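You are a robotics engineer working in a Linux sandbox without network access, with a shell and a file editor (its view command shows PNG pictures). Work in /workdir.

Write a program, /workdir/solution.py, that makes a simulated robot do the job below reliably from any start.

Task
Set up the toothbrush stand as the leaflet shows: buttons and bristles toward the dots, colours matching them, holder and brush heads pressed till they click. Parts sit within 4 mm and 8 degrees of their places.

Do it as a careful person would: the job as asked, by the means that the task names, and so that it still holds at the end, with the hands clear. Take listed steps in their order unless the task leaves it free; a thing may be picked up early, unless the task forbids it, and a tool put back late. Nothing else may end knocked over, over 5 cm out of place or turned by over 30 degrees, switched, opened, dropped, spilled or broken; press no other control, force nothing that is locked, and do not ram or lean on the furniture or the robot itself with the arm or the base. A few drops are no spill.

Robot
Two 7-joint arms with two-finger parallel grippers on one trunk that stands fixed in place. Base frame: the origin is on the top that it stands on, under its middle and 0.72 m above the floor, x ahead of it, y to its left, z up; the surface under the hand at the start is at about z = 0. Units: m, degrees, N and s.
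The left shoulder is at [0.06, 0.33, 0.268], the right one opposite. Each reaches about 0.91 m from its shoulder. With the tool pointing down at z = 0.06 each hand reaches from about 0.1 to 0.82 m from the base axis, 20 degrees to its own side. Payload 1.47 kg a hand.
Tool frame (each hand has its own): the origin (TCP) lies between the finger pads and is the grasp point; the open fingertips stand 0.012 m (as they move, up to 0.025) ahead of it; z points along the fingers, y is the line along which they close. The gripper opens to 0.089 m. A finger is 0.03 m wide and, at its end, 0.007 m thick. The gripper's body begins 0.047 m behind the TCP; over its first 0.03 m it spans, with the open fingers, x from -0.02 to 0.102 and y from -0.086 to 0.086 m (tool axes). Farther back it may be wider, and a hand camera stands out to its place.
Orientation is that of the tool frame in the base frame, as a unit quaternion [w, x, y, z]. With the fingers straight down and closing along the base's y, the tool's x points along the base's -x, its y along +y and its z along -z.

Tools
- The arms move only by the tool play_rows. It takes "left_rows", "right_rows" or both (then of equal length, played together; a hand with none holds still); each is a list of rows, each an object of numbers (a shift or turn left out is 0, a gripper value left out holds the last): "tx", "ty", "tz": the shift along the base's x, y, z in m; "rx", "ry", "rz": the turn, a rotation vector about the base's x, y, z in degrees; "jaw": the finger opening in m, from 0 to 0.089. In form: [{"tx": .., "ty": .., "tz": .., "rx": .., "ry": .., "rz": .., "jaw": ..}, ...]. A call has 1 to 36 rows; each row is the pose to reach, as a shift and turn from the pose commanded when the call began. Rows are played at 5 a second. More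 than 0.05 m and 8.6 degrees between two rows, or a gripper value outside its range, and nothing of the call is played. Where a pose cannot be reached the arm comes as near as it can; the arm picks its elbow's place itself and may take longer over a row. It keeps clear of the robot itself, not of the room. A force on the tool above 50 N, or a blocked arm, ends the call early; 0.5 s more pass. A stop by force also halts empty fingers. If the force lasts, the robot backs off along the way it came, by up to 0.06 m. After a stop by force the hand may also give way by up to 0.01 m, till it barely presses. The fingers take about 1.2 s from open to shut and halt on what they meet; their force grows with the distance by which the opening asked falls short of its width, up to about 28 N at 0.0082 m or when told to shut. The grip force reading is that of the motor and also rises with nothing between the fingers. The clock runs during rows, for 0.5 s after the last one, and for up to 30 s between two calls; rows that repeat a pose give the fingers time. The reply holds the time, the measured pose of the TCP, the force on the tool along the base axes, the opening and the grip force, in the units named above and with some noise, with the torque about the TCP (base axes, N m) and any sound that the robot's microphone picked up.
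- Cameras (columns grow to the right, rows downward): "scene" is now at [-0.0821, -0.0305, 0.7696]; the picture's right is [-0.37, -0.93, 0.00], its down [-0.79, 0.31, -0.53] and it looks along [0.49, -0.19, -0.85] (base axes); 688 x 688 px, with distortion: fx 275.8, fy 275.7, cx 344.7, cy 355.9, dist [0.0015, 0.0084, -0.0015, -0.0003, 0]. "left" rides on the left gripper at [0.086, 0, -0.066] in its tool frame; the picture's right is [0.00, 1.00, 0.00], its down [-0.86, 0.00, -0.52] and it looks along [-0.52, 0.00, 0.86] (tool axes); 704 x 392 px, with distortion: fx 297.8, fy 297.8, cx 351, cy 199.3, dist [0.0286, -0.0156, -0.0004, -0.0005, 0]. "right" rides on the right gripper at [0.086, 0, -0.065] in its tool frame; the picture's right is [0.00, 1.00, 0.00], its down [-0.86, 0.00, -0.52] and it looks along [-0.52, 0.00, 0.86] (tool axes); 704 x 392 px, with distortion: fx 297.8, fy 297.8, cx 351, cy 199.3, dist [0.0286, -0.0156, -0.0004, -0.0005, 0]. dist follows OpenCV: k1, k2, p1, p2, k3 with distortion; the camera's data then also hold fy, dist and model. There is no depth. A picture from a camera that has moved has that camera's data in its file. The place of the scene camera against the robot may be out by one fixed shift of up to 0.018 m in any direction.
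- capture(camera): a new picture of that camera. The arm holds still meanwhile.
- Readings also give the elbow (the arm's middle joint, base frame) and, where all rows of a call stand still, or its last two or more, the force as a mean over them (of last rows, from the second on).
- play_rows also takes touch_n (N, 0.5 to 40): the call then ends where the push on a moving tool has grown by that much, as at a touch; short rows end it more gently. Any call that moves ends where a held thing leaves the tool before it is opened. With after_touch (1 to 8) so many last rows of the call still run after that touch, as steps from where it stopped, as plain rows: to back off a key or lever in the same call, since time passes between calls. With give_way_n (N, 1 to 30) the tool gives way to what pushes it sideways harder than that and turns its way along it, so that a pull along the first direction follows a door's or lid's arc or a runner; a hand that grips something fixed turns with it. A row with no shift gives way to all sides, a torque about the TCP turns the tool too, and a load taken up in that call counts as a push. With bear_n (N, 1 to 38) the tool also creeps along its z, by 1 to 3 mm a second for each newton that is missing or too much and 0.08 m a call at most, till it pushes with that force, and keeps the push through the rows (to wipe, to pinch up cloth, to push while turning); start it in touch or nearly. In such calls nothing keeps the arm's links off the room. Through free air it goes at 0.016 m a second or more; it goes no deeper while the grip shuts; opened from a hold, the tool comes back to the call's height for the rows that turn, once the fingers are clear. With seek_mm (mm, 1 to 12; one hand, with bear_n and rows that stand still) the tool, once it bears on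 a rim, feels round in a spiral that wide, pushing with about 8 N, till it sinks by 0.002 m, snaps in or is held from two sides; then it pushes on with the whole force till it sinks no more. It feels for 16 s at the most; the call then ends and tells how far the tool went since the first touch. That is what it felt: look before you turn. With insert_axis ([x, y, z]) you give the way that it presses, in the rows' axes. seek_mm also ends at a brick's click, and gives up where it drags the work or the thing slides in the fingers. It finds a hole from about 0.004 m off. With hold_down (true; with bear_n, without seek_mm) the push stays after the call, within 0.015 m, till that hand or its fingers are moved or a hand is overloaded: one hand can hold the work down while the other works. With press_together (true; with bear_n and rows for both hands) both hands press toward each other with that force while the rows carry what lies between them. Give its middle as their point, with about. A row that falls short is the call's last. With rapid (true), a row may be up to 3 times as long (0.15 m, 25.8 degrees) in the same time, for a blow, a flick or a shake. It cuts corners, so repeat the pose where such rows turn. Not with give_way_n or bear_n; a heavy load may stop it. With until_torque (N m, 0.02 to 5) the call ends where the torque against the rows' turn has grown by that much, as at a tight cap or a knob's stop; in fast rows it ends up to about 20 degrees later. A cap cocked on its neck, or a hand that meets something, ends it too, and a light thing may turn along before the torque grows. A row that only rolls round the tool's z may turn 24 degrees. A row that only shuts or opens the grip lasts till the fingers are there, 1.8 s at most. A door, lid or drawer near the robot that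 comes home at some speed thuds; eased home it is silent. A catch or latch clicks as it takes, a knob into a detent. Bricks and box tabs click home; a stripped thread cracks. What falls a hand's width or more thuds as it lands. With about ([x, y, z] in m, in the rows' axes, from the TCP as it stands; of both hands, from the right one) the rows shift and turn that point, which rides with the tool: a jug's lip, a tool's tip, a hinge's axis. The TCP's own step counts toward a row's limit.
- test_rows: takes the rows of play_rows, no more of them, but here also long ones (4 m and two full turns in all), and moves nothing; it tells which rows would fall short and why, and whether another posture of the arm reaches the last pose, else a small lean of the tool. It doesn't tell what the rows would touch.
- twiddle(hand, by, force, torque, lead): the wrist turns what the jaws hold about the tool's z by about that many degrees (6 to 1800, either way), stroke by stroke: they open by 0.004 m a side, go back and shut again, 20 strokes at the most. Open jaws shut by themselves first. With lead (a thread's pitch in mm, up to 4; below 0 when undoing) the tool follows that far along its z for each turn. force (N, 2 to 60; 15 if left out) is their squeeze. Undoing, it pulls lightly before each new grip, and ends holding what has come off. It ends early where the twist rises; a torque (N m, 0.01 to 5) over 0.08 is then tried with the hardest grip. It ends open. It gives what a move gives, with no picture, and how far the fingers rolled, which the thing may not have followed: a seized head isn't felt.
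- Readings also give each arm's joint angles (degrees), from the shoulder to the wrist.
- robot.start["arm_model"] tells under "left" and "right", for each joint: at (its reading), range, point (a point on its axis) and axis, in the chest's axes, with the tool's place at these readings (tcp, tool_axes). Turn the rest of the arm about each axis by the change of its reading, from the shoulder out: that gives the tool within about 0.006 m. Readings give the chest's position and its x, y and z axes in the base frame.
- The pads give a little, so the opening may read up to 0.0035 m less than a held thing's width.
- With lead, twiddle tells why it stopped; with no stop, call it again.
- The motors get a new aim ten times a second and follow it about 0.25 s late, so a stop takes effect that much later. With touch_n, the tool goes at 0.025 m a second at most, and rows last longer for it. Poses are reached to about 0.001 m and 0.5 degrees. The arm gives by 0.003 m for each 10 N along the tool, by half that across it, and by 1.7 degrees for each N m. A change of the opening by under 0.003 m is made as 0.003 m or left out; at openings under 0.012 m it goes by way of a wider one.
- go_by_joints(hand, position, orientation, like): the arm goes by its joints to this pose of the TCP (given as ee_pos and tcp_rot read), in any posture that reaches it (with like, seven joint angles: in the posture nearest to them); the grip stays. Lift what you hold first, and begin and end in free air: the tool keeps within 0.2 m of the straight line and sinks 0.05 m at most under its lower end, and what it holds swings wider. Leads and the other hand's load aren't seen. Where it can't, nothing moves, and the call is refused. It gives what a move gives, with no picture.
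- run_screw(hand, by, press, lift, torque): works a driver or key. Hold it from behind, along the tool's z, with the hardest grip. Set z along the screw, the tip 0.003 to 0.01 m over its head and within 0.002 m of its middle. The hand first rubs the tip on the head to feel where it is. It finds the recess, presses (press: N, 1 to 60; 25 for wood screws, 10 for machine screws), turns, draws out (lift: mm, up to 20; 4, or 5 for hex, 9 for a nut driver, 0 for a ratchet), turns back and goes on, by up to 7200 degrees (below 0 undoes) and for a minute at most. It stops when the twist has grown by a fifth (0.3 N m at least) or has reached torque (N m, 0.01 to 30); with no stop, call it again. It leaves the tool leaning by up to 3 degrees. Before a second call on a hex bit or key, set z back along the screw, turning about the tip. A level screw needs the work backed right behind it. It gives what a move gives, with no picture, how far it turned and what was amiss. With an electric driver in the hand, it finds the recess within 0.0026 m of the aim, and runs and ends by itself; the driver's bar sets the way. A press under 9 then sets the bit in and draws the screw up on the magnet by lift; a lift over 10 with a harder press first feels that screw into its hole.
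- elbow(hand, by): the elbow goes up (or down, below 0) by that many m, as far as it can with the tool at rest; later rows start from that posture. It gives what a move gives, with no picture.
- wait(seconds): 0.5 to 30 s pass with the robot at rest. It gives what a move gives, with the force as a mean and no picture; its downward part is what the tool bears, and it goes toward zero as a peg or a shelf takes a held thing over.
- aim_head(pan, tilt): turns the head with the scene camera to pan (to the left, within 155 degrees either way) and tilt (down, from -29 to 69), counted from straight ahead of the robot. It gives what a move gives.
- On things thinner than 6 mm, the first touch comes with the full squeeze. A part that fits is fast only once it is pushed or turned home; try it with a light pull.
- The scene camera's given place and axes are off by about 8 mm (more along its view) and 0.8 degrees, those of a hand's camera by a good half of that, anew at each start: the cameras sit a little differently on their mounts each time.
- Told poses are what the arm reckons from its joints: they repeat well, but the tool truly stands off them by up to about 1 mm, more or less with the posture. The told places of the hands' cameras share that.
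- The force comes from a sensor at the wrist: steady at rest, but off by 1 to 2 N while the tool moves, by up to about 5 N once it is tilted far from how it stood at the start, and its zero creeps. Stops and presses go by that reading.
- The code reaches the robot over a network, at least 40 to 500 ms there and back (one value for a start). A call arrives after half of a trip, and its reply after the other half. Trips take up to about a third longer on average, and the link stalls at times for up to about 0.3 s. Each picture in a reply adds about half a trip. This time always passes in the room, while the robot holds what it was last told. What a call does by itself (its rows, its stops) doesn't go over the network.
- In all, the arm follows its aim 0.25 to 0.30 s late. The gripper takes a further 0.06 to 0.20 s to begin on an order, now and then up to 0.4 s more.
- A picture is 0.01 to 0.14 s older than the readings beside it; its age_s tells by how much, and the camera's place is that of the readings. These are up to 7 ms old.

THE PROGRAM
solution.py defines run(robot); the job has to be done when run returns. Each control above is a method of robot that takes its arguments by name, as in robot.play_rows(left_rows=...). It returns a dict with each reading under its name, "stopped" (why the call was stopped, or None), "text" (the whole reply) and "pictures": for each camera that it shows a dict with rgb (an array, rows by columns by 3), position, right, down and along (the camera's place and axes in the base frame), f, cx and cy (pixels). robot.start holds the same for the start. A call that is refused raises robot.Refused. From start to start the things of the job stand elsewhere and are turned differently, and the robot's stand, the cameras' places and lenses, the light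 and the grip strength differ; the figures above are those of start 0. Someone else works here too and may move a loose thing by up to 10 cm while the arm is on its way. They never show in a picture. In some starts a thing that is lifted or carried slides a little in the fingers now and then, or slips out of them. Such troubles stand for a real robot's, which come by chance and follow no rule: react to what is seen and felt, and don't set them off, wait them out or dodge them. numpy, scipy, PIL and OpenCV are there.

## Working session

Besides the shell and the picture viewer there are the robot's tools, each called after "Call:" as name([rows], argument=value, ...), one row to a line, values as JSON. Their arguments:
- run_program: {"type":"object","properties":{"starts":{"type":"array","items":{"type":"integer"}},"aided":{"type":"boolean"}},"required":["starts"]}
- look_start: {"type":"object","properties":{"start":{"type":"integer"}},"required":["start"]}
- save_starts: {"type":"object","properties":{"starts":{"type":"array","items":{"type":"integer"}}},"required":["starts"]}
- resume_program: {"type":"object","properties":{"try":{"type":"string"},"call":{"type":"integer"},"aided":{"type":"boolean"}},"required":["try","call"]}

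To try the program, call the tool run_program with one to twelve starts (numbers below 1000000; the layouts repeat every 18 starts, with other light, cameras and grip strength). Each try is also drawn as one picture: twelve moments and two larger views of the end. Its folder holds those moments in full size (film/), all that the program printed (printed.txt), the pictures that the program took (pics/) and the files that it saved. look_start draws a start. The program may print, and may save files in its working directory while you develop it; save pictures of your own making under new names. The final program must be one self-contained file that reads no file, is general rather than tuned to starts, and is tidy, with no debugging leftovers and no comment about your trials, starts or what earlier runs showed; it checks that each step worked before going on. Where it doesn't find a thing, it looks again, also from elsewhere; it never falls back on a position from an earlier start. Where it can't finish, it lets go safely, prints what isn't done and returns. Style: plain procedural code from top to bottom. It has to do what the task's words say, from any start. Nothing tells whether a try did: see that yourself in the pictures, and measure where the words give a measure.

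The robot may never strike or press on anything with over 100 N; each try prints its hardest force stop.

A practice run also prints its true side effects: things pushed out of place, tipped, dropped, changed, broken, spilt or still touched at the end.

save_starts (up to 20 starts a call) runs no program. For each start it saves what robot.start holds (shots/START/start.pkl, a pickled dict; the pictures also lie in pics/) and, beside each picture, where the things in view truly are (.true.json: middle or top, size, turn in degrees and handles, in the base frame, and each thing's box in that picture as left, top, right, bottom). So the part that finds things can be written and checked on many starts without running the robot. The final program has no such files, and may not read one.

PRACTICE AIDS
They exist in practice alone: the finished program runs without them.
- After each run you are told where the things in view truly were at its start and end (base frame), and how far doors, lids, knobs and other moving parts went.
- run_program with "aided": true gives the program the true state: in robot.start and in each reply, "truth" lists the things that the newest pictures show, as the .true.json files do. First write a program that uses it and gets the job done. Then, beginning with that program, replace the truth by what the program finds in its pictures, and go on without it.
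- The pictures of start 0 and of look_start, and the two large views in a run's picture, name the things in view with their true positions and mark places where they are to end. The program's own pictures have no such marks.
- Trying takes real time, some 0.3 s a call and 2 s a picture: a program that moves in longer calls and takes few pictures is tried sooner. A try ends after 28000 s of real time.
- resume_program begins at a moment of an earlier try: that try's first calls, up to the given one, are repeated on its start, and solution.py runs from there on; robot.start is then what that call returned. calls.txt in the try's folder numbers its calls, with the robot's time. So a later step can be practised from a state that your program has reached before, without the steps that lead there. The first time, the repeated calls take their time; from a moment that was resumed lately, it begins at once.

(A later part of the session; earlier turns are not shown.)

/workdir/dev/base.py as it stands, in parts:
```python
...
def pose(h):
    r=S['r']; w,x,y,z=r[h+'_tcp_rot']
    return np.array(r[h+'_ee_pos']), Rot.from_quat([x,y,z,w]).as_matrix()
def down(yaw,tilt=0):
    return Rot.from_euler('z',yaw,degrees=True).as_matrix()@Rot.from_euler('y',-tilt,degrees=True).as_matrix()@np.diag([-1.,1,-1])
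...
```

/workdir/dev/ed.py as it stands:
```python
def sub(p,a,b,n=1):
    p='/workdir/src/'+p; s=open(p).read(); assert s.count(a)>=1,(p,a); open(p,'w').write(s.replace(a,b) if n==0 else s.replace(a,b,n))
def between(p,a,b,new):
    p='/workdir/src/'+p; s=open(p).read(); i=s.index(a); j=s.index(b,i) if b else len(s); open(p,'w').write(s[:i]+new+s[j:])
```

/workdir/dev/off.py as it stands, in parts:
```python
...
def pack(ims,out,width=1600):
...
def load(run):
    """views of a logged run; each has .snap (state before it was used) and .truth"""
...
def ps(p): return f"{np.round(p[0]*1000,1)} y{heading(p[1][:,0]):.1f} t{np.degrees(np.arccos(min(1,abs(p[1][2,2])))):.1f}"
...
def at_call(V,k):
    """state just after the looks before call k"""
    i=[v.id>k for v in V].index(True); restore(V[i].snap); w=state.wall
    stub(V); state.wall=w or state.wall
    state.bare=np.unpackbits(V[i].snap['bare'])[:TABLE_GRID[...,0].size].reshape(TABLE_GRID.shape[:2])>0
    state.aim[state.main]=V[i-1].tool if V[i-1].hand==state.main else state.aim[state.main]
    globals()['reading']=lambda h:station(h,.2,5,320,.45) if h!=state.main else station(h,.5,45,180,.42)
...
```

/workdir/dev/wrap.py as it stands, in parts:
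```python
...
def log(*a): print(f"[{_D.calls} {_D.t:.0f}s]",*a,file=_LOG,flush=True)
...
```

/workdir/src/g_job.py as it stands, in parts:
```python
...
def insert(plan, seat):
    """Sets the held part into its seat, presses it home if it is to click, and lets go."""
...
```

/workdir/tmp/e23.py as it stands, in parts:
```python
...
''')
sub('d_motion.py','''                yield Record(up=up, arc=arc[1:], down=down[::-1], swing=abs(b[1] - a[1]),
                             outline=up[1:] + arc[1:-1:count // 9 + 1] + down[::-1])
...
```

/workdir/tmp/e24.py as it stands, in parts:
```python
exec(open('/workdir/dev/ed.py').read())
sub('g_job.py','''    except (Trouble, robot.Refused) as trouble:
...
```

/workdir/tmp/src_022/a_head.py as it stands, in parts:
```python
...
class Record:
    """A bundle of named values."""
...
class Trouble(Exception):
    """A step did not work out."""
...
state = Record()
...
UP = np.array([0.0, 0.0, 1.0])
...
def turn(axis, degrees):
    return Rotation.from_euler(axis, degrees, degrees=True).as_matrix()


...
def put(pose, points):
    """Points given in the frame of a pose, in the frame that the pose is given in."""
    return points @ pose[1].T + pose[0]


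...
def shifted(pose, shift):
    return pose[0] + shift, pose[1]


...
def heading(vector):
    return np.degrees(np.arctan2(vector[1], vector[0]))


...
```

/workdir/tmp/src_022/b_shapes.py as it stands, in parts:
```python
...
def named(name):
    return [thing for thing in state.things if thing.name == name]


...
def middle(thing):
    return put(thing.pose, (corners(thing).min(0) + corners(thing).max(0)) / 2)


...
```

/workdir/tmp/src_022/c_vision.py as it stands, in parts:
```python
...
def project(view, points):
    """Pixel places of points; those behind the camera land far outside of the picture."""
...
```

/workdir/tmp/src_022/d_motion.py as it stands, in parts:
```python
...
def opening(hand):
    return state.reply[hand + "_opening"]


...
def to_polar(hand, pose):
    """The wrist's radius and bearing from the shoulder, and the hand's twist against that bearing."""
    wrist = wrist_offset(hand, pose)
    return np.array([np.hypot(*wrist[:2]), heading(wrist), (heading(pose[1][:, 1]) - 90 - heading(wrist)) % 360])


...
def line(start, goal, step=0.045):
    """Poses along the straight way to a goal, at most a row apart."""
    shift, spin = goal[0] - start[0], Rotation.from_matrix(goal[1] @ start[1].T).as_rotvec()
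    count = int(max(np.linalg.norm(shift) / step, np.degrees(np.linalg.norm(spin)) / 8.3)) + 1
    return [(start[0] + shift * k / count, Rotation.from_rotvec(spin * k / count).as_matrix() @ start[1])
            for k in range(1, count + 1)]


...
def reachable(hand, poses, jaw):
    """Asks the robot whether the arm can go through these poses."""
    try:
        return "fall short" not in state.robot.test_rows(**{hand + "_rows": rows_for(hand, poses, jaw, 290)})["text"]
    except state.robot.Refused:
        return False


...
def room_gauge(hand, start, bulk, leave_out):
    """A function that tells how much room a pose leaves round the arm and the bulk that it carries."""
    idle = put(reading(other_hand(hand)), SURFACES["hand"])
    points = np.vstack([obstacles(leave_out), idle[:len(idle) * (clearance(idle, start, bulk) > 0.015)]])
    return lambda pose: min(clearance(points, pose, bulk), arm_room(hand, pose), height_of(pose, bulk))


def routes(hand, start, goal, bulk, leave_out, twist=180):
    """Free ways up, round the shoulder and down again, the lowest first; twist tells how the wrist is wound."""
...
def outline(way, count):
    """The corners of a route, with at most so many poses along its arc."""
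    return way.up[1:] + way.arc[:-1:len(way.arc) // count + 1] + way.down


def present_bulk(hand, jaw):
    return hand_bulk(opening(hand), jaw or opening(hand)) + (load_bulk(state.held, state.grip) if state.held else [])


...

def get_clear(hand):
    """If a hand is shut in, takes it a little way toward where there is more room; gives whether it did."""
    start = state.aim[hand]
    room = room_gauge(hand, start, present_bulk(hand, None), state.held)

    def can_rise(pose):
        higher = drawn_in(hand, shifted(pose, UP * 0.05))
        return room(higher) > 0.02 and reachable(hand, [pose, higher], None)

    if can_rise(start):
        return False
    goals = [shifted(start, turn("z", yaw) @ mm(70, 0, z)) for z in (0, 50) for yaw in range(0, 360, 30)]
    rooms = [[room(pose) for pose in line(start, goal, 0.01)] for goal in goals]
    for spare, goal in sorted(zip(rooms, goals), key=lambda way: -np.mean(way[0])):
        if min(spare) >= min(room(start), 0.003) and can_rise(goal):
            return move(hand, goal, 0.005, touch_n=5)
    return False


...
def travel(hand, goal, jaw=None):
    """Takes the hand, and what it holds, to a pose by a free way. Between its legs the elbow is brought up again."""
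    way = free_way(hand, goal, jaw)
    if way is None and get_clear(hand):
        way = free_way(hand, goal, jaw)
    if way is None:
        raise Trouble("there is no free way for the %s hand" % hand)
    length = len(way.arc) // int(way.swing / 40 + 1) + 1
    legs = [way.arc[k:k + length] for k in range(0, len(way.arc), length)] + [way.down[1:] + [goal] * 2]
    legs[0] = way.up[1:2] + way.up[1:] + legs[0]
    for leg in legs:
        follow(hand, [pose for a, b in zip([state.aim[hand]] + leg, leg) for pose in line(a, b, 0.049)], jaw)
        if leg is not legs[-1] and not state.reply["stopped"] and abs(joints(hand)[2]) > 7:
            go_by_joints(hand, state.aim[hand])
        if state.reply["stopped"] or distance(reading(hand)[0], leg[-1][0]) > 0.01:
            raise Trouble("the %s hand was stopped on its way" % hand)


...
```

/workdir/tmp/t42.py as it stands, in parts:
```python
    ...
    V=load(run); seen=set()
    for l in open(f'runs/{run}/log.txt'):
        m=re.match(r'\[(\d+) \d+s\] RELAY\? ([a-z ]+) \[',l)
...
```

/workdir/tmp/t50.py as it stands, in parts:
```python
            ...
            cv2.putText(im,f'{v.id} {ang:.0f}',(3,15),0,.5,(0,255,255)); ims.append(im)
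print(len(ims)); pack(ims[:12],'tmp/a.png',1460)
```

```bash
cd /workdir; cat src/e_find.py
```

```text
# ---------------------------------------------------------------- finding the things

FOUND = 0.45            # the share of its outline that a thing has to show
SURE = 0.58             # the share at which there is no need to look any further for it
WANTED = {"rack": 1, "holder": 1, "tumbler": 1, "tube": 1, "timer": 1, "handle": 4, "head": 4,
          **{colour + kind: 1 for colour in DOTS for kind in (" cover", " ring")}}
TABLE_DEPTH = 0.83
TABLE_GRID = level_grid((0.3, 0), 0.9, 0.015, 0)
MAIN_STATIONS = [(0.40, 25, -25, 0.34, -15), (0.50, 0, -25, 0.34, -15), (0.40, -35, -25, 0.34, -15),
                 (0.38, -65, -60, 0.34, -15), (0.38, -60, -150, 0.34, -15), (0.45, -25, -180, 0.34, -15),
                 (0.55, 5, -180, 0.34, -10), (0.45, 30, -200, 0.34, -10)]
OTHER_STATIONS = [(0.42, -65, -100, 0.36, -10), (0.45, -70, -30, 0.36, -10), (0.36, -60, -25, 0.36, 0)]
SPARE_STATIONS = [(0.35, 75, -30, 0.34, -10), (0.62, 45, -30, 0.32, -10), (0.64, 20, -90, 0.36, -10),
                  (0.62, -15, -90, 0.40, -15), (0.55, -40, -270, 0.38, -15), (0.33, 20, -180, 0.30, -10),
                  (0.22, -80, -60, 0.34, -10)]


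def view_pose(point, yaw, tilt, gap):
    """The tool's pose from which its camera has a point in clear view below the fingers."""
    axes = tool(yaw, tilt)
    return point - axes @ (gap * turn("y", -10) @ CAMERA[1][:, 2] + CAMERA[0]), axes


def views_from(hand, poses, most=99):
    """Pictures from those of the poses that the hand can get to."""
    views = []
    for pose in poses:
        try:
            if len(views) < most:
                use(hand)
                travel(hand, pose, WIDE)
                views.append(look(hand))
        except Trouble:
            continue
    return views


def views_round(point, most=3):
    """Pictures of a place from several sides, taken with the hand that is better placed for it."""
    views = []
    for hand in sorted(HANDS, key=lambda hand: abs(distance(point, SHOULDER[hand]) - 0.45) - 0.25 * (hand == state.main)):
        bearing = heading(point - SHOULDER[hand])
        poses = [view_pose(point, bearing + SIDE[hand] * twist, -15, 0.35) for twist in (290, 200, 110, 30, 155, 245)]
        if len(views) < 2:
            views += views_from(hand, [drawn_in(hand, pose) for pose in poses], most - len(views))
    return views


def table_views(hand, stations, higher=0):
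    return views_from(hand, [shifted(station(hand, *key), UP * higher) for key in stations])


def table_middle():
    return np.array([0.3, 0.2 * SIDE[state.main], 0])


def find_base(views):
    """Finds the base, as it shows to cameras whose true seats are not known yet."""
    trials = []
    for pose, _ in likely_spots(views, new_thing("base", STANDING), STANDING, table_middle(), 0.75, 3):
        for yaw in (0, 180):
            base = new_thing("base", (pose[0], turn("z", yaw) @ pose[1]))
            for view in best_views(views, base, 2):
                trials.append((fit([view], base, (20, 20, 10, 1, 1, 10), (16, 10, 6, 3, 2)), base.pose))
    support, pose = max(trials, key=lambda trial: trial[0], default=(0, None))
    if support > 0.7:
        state.things.append(new_thing("base", levelled(pose)))
        calibrate(views, named("base"), (14, 10, 6, 3, 2))


def find_leaflet(views):
    """The leaflet stands on a patch of its size where no view shows the table, with table beside it."""
    patch = Record(shape=[solid("no table", (0, 210, 96, 0), (2, 210, 96, 0))])
    flanks = np.array([[mm(-240, -50, 0), mm(240, -50, 0)]])
    trials = []
    for pose, _ in likely_spots(views, patch, STANDING, table_middle(), 0.75, 5):
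        for yaw in (0, 180):
            leaflet = new_thing("leaflet", (pose[0], turn("z", yaw) @ pose[1]))
            support = fit(best_views(views, leaflet, 8), leaflet, (20, 20, 0, 0, 0, 10), (16, 10, 6, 3))
            if support > 0.35 and colour_map(views, "table", put(leaflet.pose, flanks)).max() > 0.15:
                trials.append((support, leaflet))
    if trials:
        state.things.append(max(trials, key=lambda trial: trial[0])[1])


def find_wall(views):
    """The wall runs behind the leaflet, a table's depth from the front edge: gives its normal and its offset."""
    table = (colour_map(views, "table", TABLE_GRID) > 0.5).astype(np.uint8)
    spots = TABLE_GRID[cv2.morphologyEx(table, cv2.MORPH_OPEN, np.ones((5, 5), np.uint8)) > 0]
    position, axes = named("leaflet")[0].pose
    normals = [axes @ turn("z", yaw)[:, 1] for yaw in range(-25, 26)]
    normal = max(normals, key=lambda normal: np.sum(spots @ normal < (spots @ normal).min() + 0.04))
    offset = (spots @ normal).min() + TABLE_DEPTH
    return normal, float(np.clip(offset, position @ normal + 0.1, position @ normal + 0.4))


def missing():
    return [name for name, count in WANTED.items() if len(named(name)) < count]


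def places_for(name, centre, radius, fallen):
    """The ways in which a thing may rest, each with the middle and the radius of where it may."""
    carriers = named("rack") * (name.split()[-1] in ("ring", "head"))
    if fallen:
        carriers = named("rack") + named("base") + named("holder")
    floors = [(0, centre, radius)]
    floors += [(put(thing.pose, thing.shape[0].points)[:, 2].max(), thing.pose[0], 0.13) for thing in carriers]
    rests = [STANDING] + fallen_poses(name) * fallen
    return [(shifted(rest, UP * z), middle_at, within) for rest in rests for z, middle_at, within in floors]


def find_things(views, centre, radius, fallen, least):
    """Adds those of the missing things that the views show to the known ones, the surest first."""
    def sureness(thing):
        return -thing.support ** 2 * thing.match

    for name in missing():
        leaning = [(rest, centre, radius) for rest in leaning_poses(name)]
        for places in [places_for(name, centre, radius, fallen)] + [leaning] * fallen:
            if name not in missing():
                break
            painted, count = [without_known(view) for view in views], WANTED[name] - len(named(name)) + 3
            found = [thing for where in places for thing in search(views, painted, name, *where, count)]
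            found += [propped(views, thing) for thing in sorted(found, key=sureness)[:5 * count * fallen] if thing.support < 0.8]
            for thing in sorted(found, key=sureness):
                if name in missing() and thing.support > least and thing.match > 0.15 and not overlaps(thing):
                    state.things.append(thing)


def face_head(views, head):
    """Turns a standing head about its axis till its bristles show where they are; gives whether it had to."""
    before, trials = head.pose, []
    for yaw in range(0, 360, 30):
        head.pose = chain(before, (np.zeros(3), turn("z", yaw)))
        trials.append((fit(views, head, (2, 2, 0.2, 0, 0, 20), (5, 3, 2, 2), LEVEL), head.pose))
    support, pose = max(trials, key=lambda trial: trial[0])
    turned = support > trials[0][0] + 0.05 and angle_between(pose[1], before[1]) > 12
    head.pose = pose if turned else before
    return turned


def face_heads(views):
    """On their rack the heads stand in a row along one side, with the bristles toward its middle."""
    for head in [head for head in loose("head") if upright(head.pose)]:
        for rack in named("rack"):
            x, y, z = put(invert(rack.pose), head.pose[0])
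            if abs(x) < 0.095 and abs(abs(y) - 0.03) < 0.004 and abs(z - 0.008) < 0.003:
                head.pose = head.pose[0], rack.pose[1] @ turn("z", 0 if y > 0 else 180)
                break
        else:
            face_head(plain_views(views, head, 0.7), head)


def face_covers(views):
    """A standing cover has its open end up if its top shows dark."""
    for cover in [cover for colour in DOTS for cover in loose(colour + " cover") if abs(cover.pose[1][2, 2]) > 0.97]:
        top = middle(cover) + np.array([mm(x, y, 12.7) for x in (-2, 2) for y in (-2, 2)])
        lights = [np.mean((sample(view.rgb, project(view, top)[None])[0] / state.white[view.hand]).max(1))
                  for view in plain_views(views, cover, 0.9)]
        if lights and (np.median(lights) < 0.33) == upright(cover.pose):
            cover.pose = chain(cover.pose, (mm(0, 0, 25.4), UPSIDE_DOWN[0]))


def face_handles(views):
    """Turns round each loose handle whose dark button panel shows on its back rather than on its front."""
    for handle in loose("handle"):
        votes = 0
        for view, side in [(view, side) for view in views for side in (1, -1)]:
            eye = camera_pose(view)[0]
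            points = put(handle.pose, np.array([mm(x, 12.1 * side, z) for z in (58, 64, 80, 92) for x in (-3, 3)]))
            facing = side * handle.pose[1][:, 1] @ (eye - points[2]) / distance(eye, points[2])
            if facing > 0.15 and in_sight(view, handle, points).all():
                light = sample(view.rgb, project(view, points)[None])[0].sum(1) + 1.0
                votes += side * facing * np.clip(np.log(light[:6].mean() / light[6:].mean() / 0.68), -0.3, 0.3)
        if votes < 0:
            handle.pose = chain(handle.pose, (np.zeros(3), turn("z", 180)))


def plain_views(views, thing, share):
    """The best of the views that have this share of a thing in plain sight."""
    points = put(thing.pose, corners(thing))
    return [view for view in best_views(views, thing, 6) if in_sight(view, thing, points).mean() > share][:3]


def review(views):
    """Forgets the loose things that the views don't show where they were."""
    for thing in [thing for name in WANTED for thing in loose(name)]:
        near = plain_views(views, thing, 0.7)
        if len(near) > 1 and not refit(near, thing, (2, 2, 0, 0, 0, 1), 0.3):
            state.things.remove(thing)


def follow_base(views):
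    """Brings the base's pose up to date, with all that is on it, also where it has been moved."""
    base = named("base")[0]
    near = best_views(views, base, 3)
    if not near or refit(near, base, (2, 2, 0, 0, 0, 1), FOUND):
        return
    views, before, trials = views + views_round(base.pose[0]), base.pose, []
    for spot, _ in list(likely_spots(views, base, STANDING, before[0], 0.25, 4)):
        for yaw in (0, 180):
            place(base, (spot[0], turn("z", yaw) @ spot[1]))
            trials.append((fit(best_views(views, base, 3), base, (20, 20, 0, 0, 0, 10), (16, 10, 6, 3, 2)), base.pose))
    support, pose = max(trials, key=lambda trial: trial[0])
    place(base, pose if support > FOUND else before)


def account_for_things(views, point):
    """Checks the things against views of a place, and looks over the table for as long as any is missing."""
    review(views)
    find_things(views, point, 0.3, True, SURE)
    for hand, stations in ((state.main, MAIN_STATIONS), (other_hand(state.main), OTHER_STATIONS), (state.main, SPARE_STATIONS)):
        if missing():
            views = views + table_views(hand, stations)
            review(views)
            find_things(views, table_middle(), 0.75, True, SURE if stations is MAIN_STATIONS else FOUND)
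    face_heads(views)
    face_covers(views)
    face_handles(views)
    state.bare |= colour_map(views, "table", TABLE_GRID) > 0.7


def look_again(point):
    views = views_round(point * [1, 1, 0])
    follow_base(views)
    account_for_things(views, point)


def survey():
    """Looks over the table with both hands and finds everything on it."""
    views = []
    for higher in (0, 0.08):
        if not named("leaflet"):
            views += table_views(state.main, MAIN_STATIONS, higher)
        if not named("base"):
            find_base(views)
        if named("base") and not named("leaflet"):
            find_leaflet(views)
    if not named("leaflet"):
        raise Trouble("the base and its leaflet are not to be seen")
    state.wall = find_wall(views)
    views += table_views(other_hand(state.main), OTHER_STATIONS) + views_round(named("base")[0].pose[0], 4)
    calibrate(views, named("base"), (14, 10, 6, 3, 2))
    find_things(views, table_middle(), 0.75, False, FOUND)
    calibrate(views, [thing for thing in state.things if thing.kind in ("base", "rack", "holder", "handle")], (3, 2))
    account_for_things(views, table_middle())
```

```bash
cd /workdir; grep -E "look" runs/020_start34/log.txt | awk '{print $1}' | tr -d '[' | awk '$1>113 && $1<170' | tr '\n' ' '; cat > tmp/t51.py <<'E'
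import sys; sys.path.insert(0,'dev')
from off import *
V=load('020_start34'); at_call(V,168)
for t in state.things:
    if t.kind in('holder','handle','tumbler','tube','timer'): print(t.name,ps(t.pose),np.round(t.pose[1][2],2))
ims=[]
h=named('holder')[0]
for v in V:
    if 113<v.id<170:
        q=project(v,middle(h)[None])[0]
        if 80<q[0]<620 and 80<q[1]<320:
            im=v.rgb[int(q[1])-80:int(q[1])+80,int(q[0])-80:int(q[0])+80,::-1]; im=cv2.resize(im,None,fx=3,fy=3,interpolation=cv2.INTER_CUBIC)[::-1,::-1].copy(); cv2.putText(im,f'{v.id}',(3,15),0,.5,(0,255,255)); ims.append(im)
pack(ims[:3],'tmp/a.png',1460)
E
python tmp/t51.py
```

```text
120 125 130 138 143 150 159 163 168 tube [214.2 -93.9   0. ] y-166.8 t0.0 [-0. -0.  1.]
timer [159.9 260.7   0. ] y1.1 t0.0 [-0.  0.  1.]
handle [233.6 182.7  -0. ] y-170.2 t0.0 [0. 0. 1.]
handle [206.6 105.8  -0. ] y-113.7 t0.0 [ 0. -0.  1.]
holder [362.5  46.8  50.7] y36.2 t17.7 [ 0.08 -0.29 -0.95]
tumbler [330.3 615.4   0. ] y76.4 t0.0 [-0. -0.  1.]
handle [150.2  61.6  12.1] y-140.5 t90.0 [ 0.  1. -0.]
handle [313.7  76.7  12.1] y-68.1 t90.0 [-0. -1. -0.]
```

View /workdir/tmp/a.png

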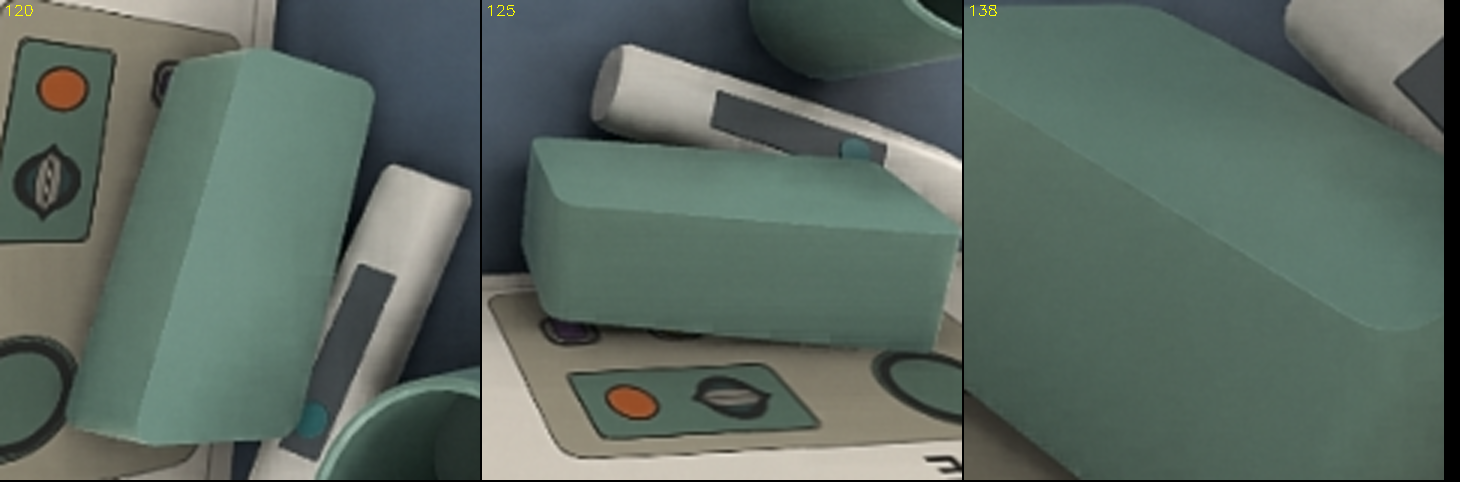

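```bash
cd /workdir; cat dev/ed.py; cat > tmp/e60.py <<'E'
exec(open('dev/ed.py').read())
sub('d_motion.py','''def get_clear(hand):''','''def past_the_tumbler(hand, way, jaw):
    """Bends a route that would carry a part over the tumbler: what falls in there can't be taken out."""
    keys = way.up[1:] + way.arc + way.down[1:2]
    path = keys[:1] + [pose for a, b in zip(keys, keys[1:]) for pose in line(a, b, 0.049)]
    track = np.array([put(pose, state.grip[0]) for pose in path]) * [1, 1, 0]
    along = np.r_[0, np.linalg.norm(np.diff(track, axis=0), axis=1).cumsum()]
    room = room_gauge(hand, way.up[0], present_bulk(hand, jaw), state.held)
    for tumbler in [thing for thing in named("tumbler") if thing is not state.held]:
        gaps = tumbler.pose[0] * [1, 1, 0] - track
        k = np.linalg.norm(gaps, axis=1).argmin()
        if np.linalg.norm(gaps[k]) < 0.05 and 0.01 < along[k] < along[-1] - 0.01:
            across = 0.06 * turn("z", heading(track[k + 1] - track[k - 1]))[:, 1]
            shares = np.interp(along, [0, along[k], along[-1]], [0, 1, 0])
            for push in sorted([gaps[k] + across, gaps[k] - across], key=np.linalg.norm):
                arc = [shifted(pose, push * share) for pose, share in zip(path, shares)]
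                bent = Record(up=way.up[:2], arc=arc[1:], down=way.down[1:], swing=way.swing)
                if (all(room(new) >= min(room(old), 0.02) for new, old in zip(arc, path))
                        and reachable(hand, outline(bent, 22), jaw)):
                    return bent
    return way


def get_clear(hand):''')
sub('d_motion.py','''        raise Trouble("there is no free way for the %s hand" % hand)
''','''        raise Trouble("there is no free way for the %s hand" % hand)
    if state.held:
        way = past_the_tumbler(hand, way, jaw)
''')
E
python tmp/e60.py; cat > tmp/t52.py <<'E'
import sys,re; sys.path.insert(0,'dev')
from off import *
def mind(way,t):
    keys=way.up[1:]+way.arc+way.down[1:2]
    tr=np.array([put(p,state.grip[0]) for a,b in zip(keys,keys[1:]) for p in line(a,b,0.005)])
    return np.linalg.norm(tr[:,:2]-t.pose[0][:2],axis=1).min()*1000
tot=n=m=0
for run in sys.argv[1:]:
    V=load(run); L=open(f'runs/{run}/log.txt').read()
    for k,name in re.findall(r'\[(\d+) \d+s\] INSERT (.*)',L):
        k=int(k); i=[v.id>k for v in V].index(True); a,b=V[i-1],V[i]
        if b.snap['held'] is None or name=='tumbler': continue
        at_call(V,k); hand=b.hand; state.reply[hand+'_opening']=b.opening if hasattr(b,'opening') else .02
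        ways=routes(hand,a.tool,shifted(b.tool,UP*.02),present_bulk(hand,None),state.held,to_polar(hand,a.tool)[2])
        way=next(ways,None)
        if way is None: print(run,k,name,'no way'); continue
        t=named('tumbler')[0]; d0=mind(way,t); w2=past_the_tumbler(hand,way,None); d1=mind(w2,t); tot+=1; n+=d0<32; m+=d1<32
        if d0<45 or w2 is not way: print(run,k,name,f'{d0:.0f}->{d1:.0f}',w2 is not way)
print(tot,n,m)
E
python tmp/t52.py 022_start70 022_start74 022_start69 022_start84 022_start60 022_start65 022_start67 022_start68 022_start71 022_start82 022_start93 022_start62
```

```text
def sub(p,a,b,n=1):
    p='/workdir/src/'+p; s=open(p).read(); assert s.count(a)>=1,(p,a); open(p,'w').write(s.replace(a,b) if n==0 else s.replace(a,b,n))
def between(p,a,b,new):
    p='/workdir/src/'+p; s=open(p).read(); i=s.index(a); j=s.index(b,i) if b else len(s); open(p,'w').write(s[:i]+new+s[j:])
022_start70 190 tube 0->57 True
022_start70 367 handle 43->60 True
022_start70 865 red ring 48->59 True
022_start70 1037 yellow ring 43->57 True
022_start74 239 holder 2->54 True
022_start74 341 tube 21->58 True
022_start74 453 handle 31->52 True
022_start74 477 handle 3->49 True
022_start74 529 handle 8->59 True
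022_start69 155 timer 40->59 True
022_start69 473 blue ring 38->56 True
022_start69 599 head 31->52 True
022_start69 830 red cover 32->56 True
022_start84 244 holder 11->59 True
022_start84 527 handle 5->44 True
022_start84 796 blue ring 35->53 True
022_start84 944 head 12->47 True
022_start60 459 yellow ring 40->59 True
022_start60 520 head 48->57 True
022_start65 119 holder 20->20 False
022_start65 164 timer 7->58 True
022_start65 189 tube 41->60 True
022_start65 390 blue ring 7->48 True
022_start65 496 head 6->49 True
022_start65 643 blue cover 8->50 True
022_start67 329 handle 6->46 True
022_start67 476 blue ring 12->58 True
022_start67 500 red ring 2->52 True
022_start67 533 yellow ring 4->4 False
022_start67 599 purple ring 4->56 True
022_start67 644 head 22->52 True
022_start67 674 head 15->53 True
022_start67 703 head 43->59 True
022_start67 814 blue cover 10->30 True
022_start67 976 purple cover 45->45 False
022_start68 216 timer 16->55 True
022_start68 239 tube 6->56 True
022_start68 453 blue ring 23->50 True
022_start68 479 red ring 5->5 False
022_start68 598 head 6->45 True
022_start68 773 blue cover 20->35 True
022_start71 165 timer 27->59 True
022_start71 191 tube 5->55 True
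022_start71 423 red ring 11->51 True
022_start71 545 head 42->55 True
022_start71 572 head 21->54 True
022_start71 689 head 13->58 True
022_start82 532 timer 40->57 True
022_start82 790 blue ring 46->56 True
022_start82 838 yellow ring 23->57 True
022_start82 1296 blue cover 4->59 True
022_start93 320 tube 42->60 True
022_start93 809 head 25->57 True
022_start62 331 handle 45->56 True
022_start62 1307 yellow cover 30->58 True
222 39 4
```

```bash
cd /workdir; cat > tmp/e61.py <<'E'
exec(open('dev/ed.py').read())
between('d_motion.py','def past_the_tumbler(','def get_clear(hand):','''def past_the_tumbler(hand, way, jaw):
    """Bends a route that would carry a part over the tumbler: what falls in there can't be taken out."""
    last = line(way.down[0], way.down[1])
    path = way.up[1:2] + line(way.up[1], way.up[2]) + way.arc + last
    track = np.array([put(pose, state.grip[0]) for pose in path]) * [1, 1, 0]
    along = np.r_[0, np.linalg.norm(np.diff(track, axis=0), axis=1).cumsum()]
    room = room_gauge(hand, way.up[0], present_bulk(hand, jaw), state.held)
    for tumbler in [thing for thing in named("tumbler") if thing is not state.held]:
        gaps = tumbler.pose[0] * [1, 1, 0] - track
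        k = np.linalg.norm(gaps, axis=1).argmin()
        if np.linalg.norm(gaps[k]) < 0.05 and 0.01 < along[k] < along[-1] - 0.01:
            across = 0.06 * turn("z", heading(track[k + 1] - track[k - 1]))[:, 1]
            shares = np.interp(along, [0, along[k], along[-1]], [0, 1, 0])
            for push in sorted([gaps[k] + across, gaps[k] - across], key=np.linalg.norm):
                poses = [shifted(pose, push * share) for pose, share in zip(path, shares)]
                bent = Record(up=way.up[:2], arc=poses[1:-len(last)], down=poses[-len(last) - 1:] + way.down[2:],
                              swing=way.swing)
                if (all(room(new) >= min(room(old), 0.02) for new, old in zip(poses, path))
                        and reachable(hand, outline(bent, 22), jaw)):
                    return bent
    return way


''')
E
python tmp/e61.py; sed -i 's/keys=way.up\[1:\]+way.arc+way.down\[1:2\]/keys=way.up[1:]+way.arc+way.down[1:]/' tmp/t52.py; python tmp/t52.py 022_start70 022_start74 022_start69 022_start84 022_start60 022_start65 022_start67 022_start68 022_start71 022_start82 022_start93 022_start62 | awk '/False/ || NF==3'; grep -n "past_the_tumbler" src/*.py
```

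```text
022_start65 119 holder 20->20 False
022_start67 533 yellow ring 4->4 False
022_start67 976 purple cover 45->45 False
022_start68 479 red ring 5->5 False
222 39 4
src/d_motion.py:298:def past_the_tumbler(hand, way, jaw):
src/d_motion.py:359:        way = past_the_tumbler(hand, way, jaw)
```

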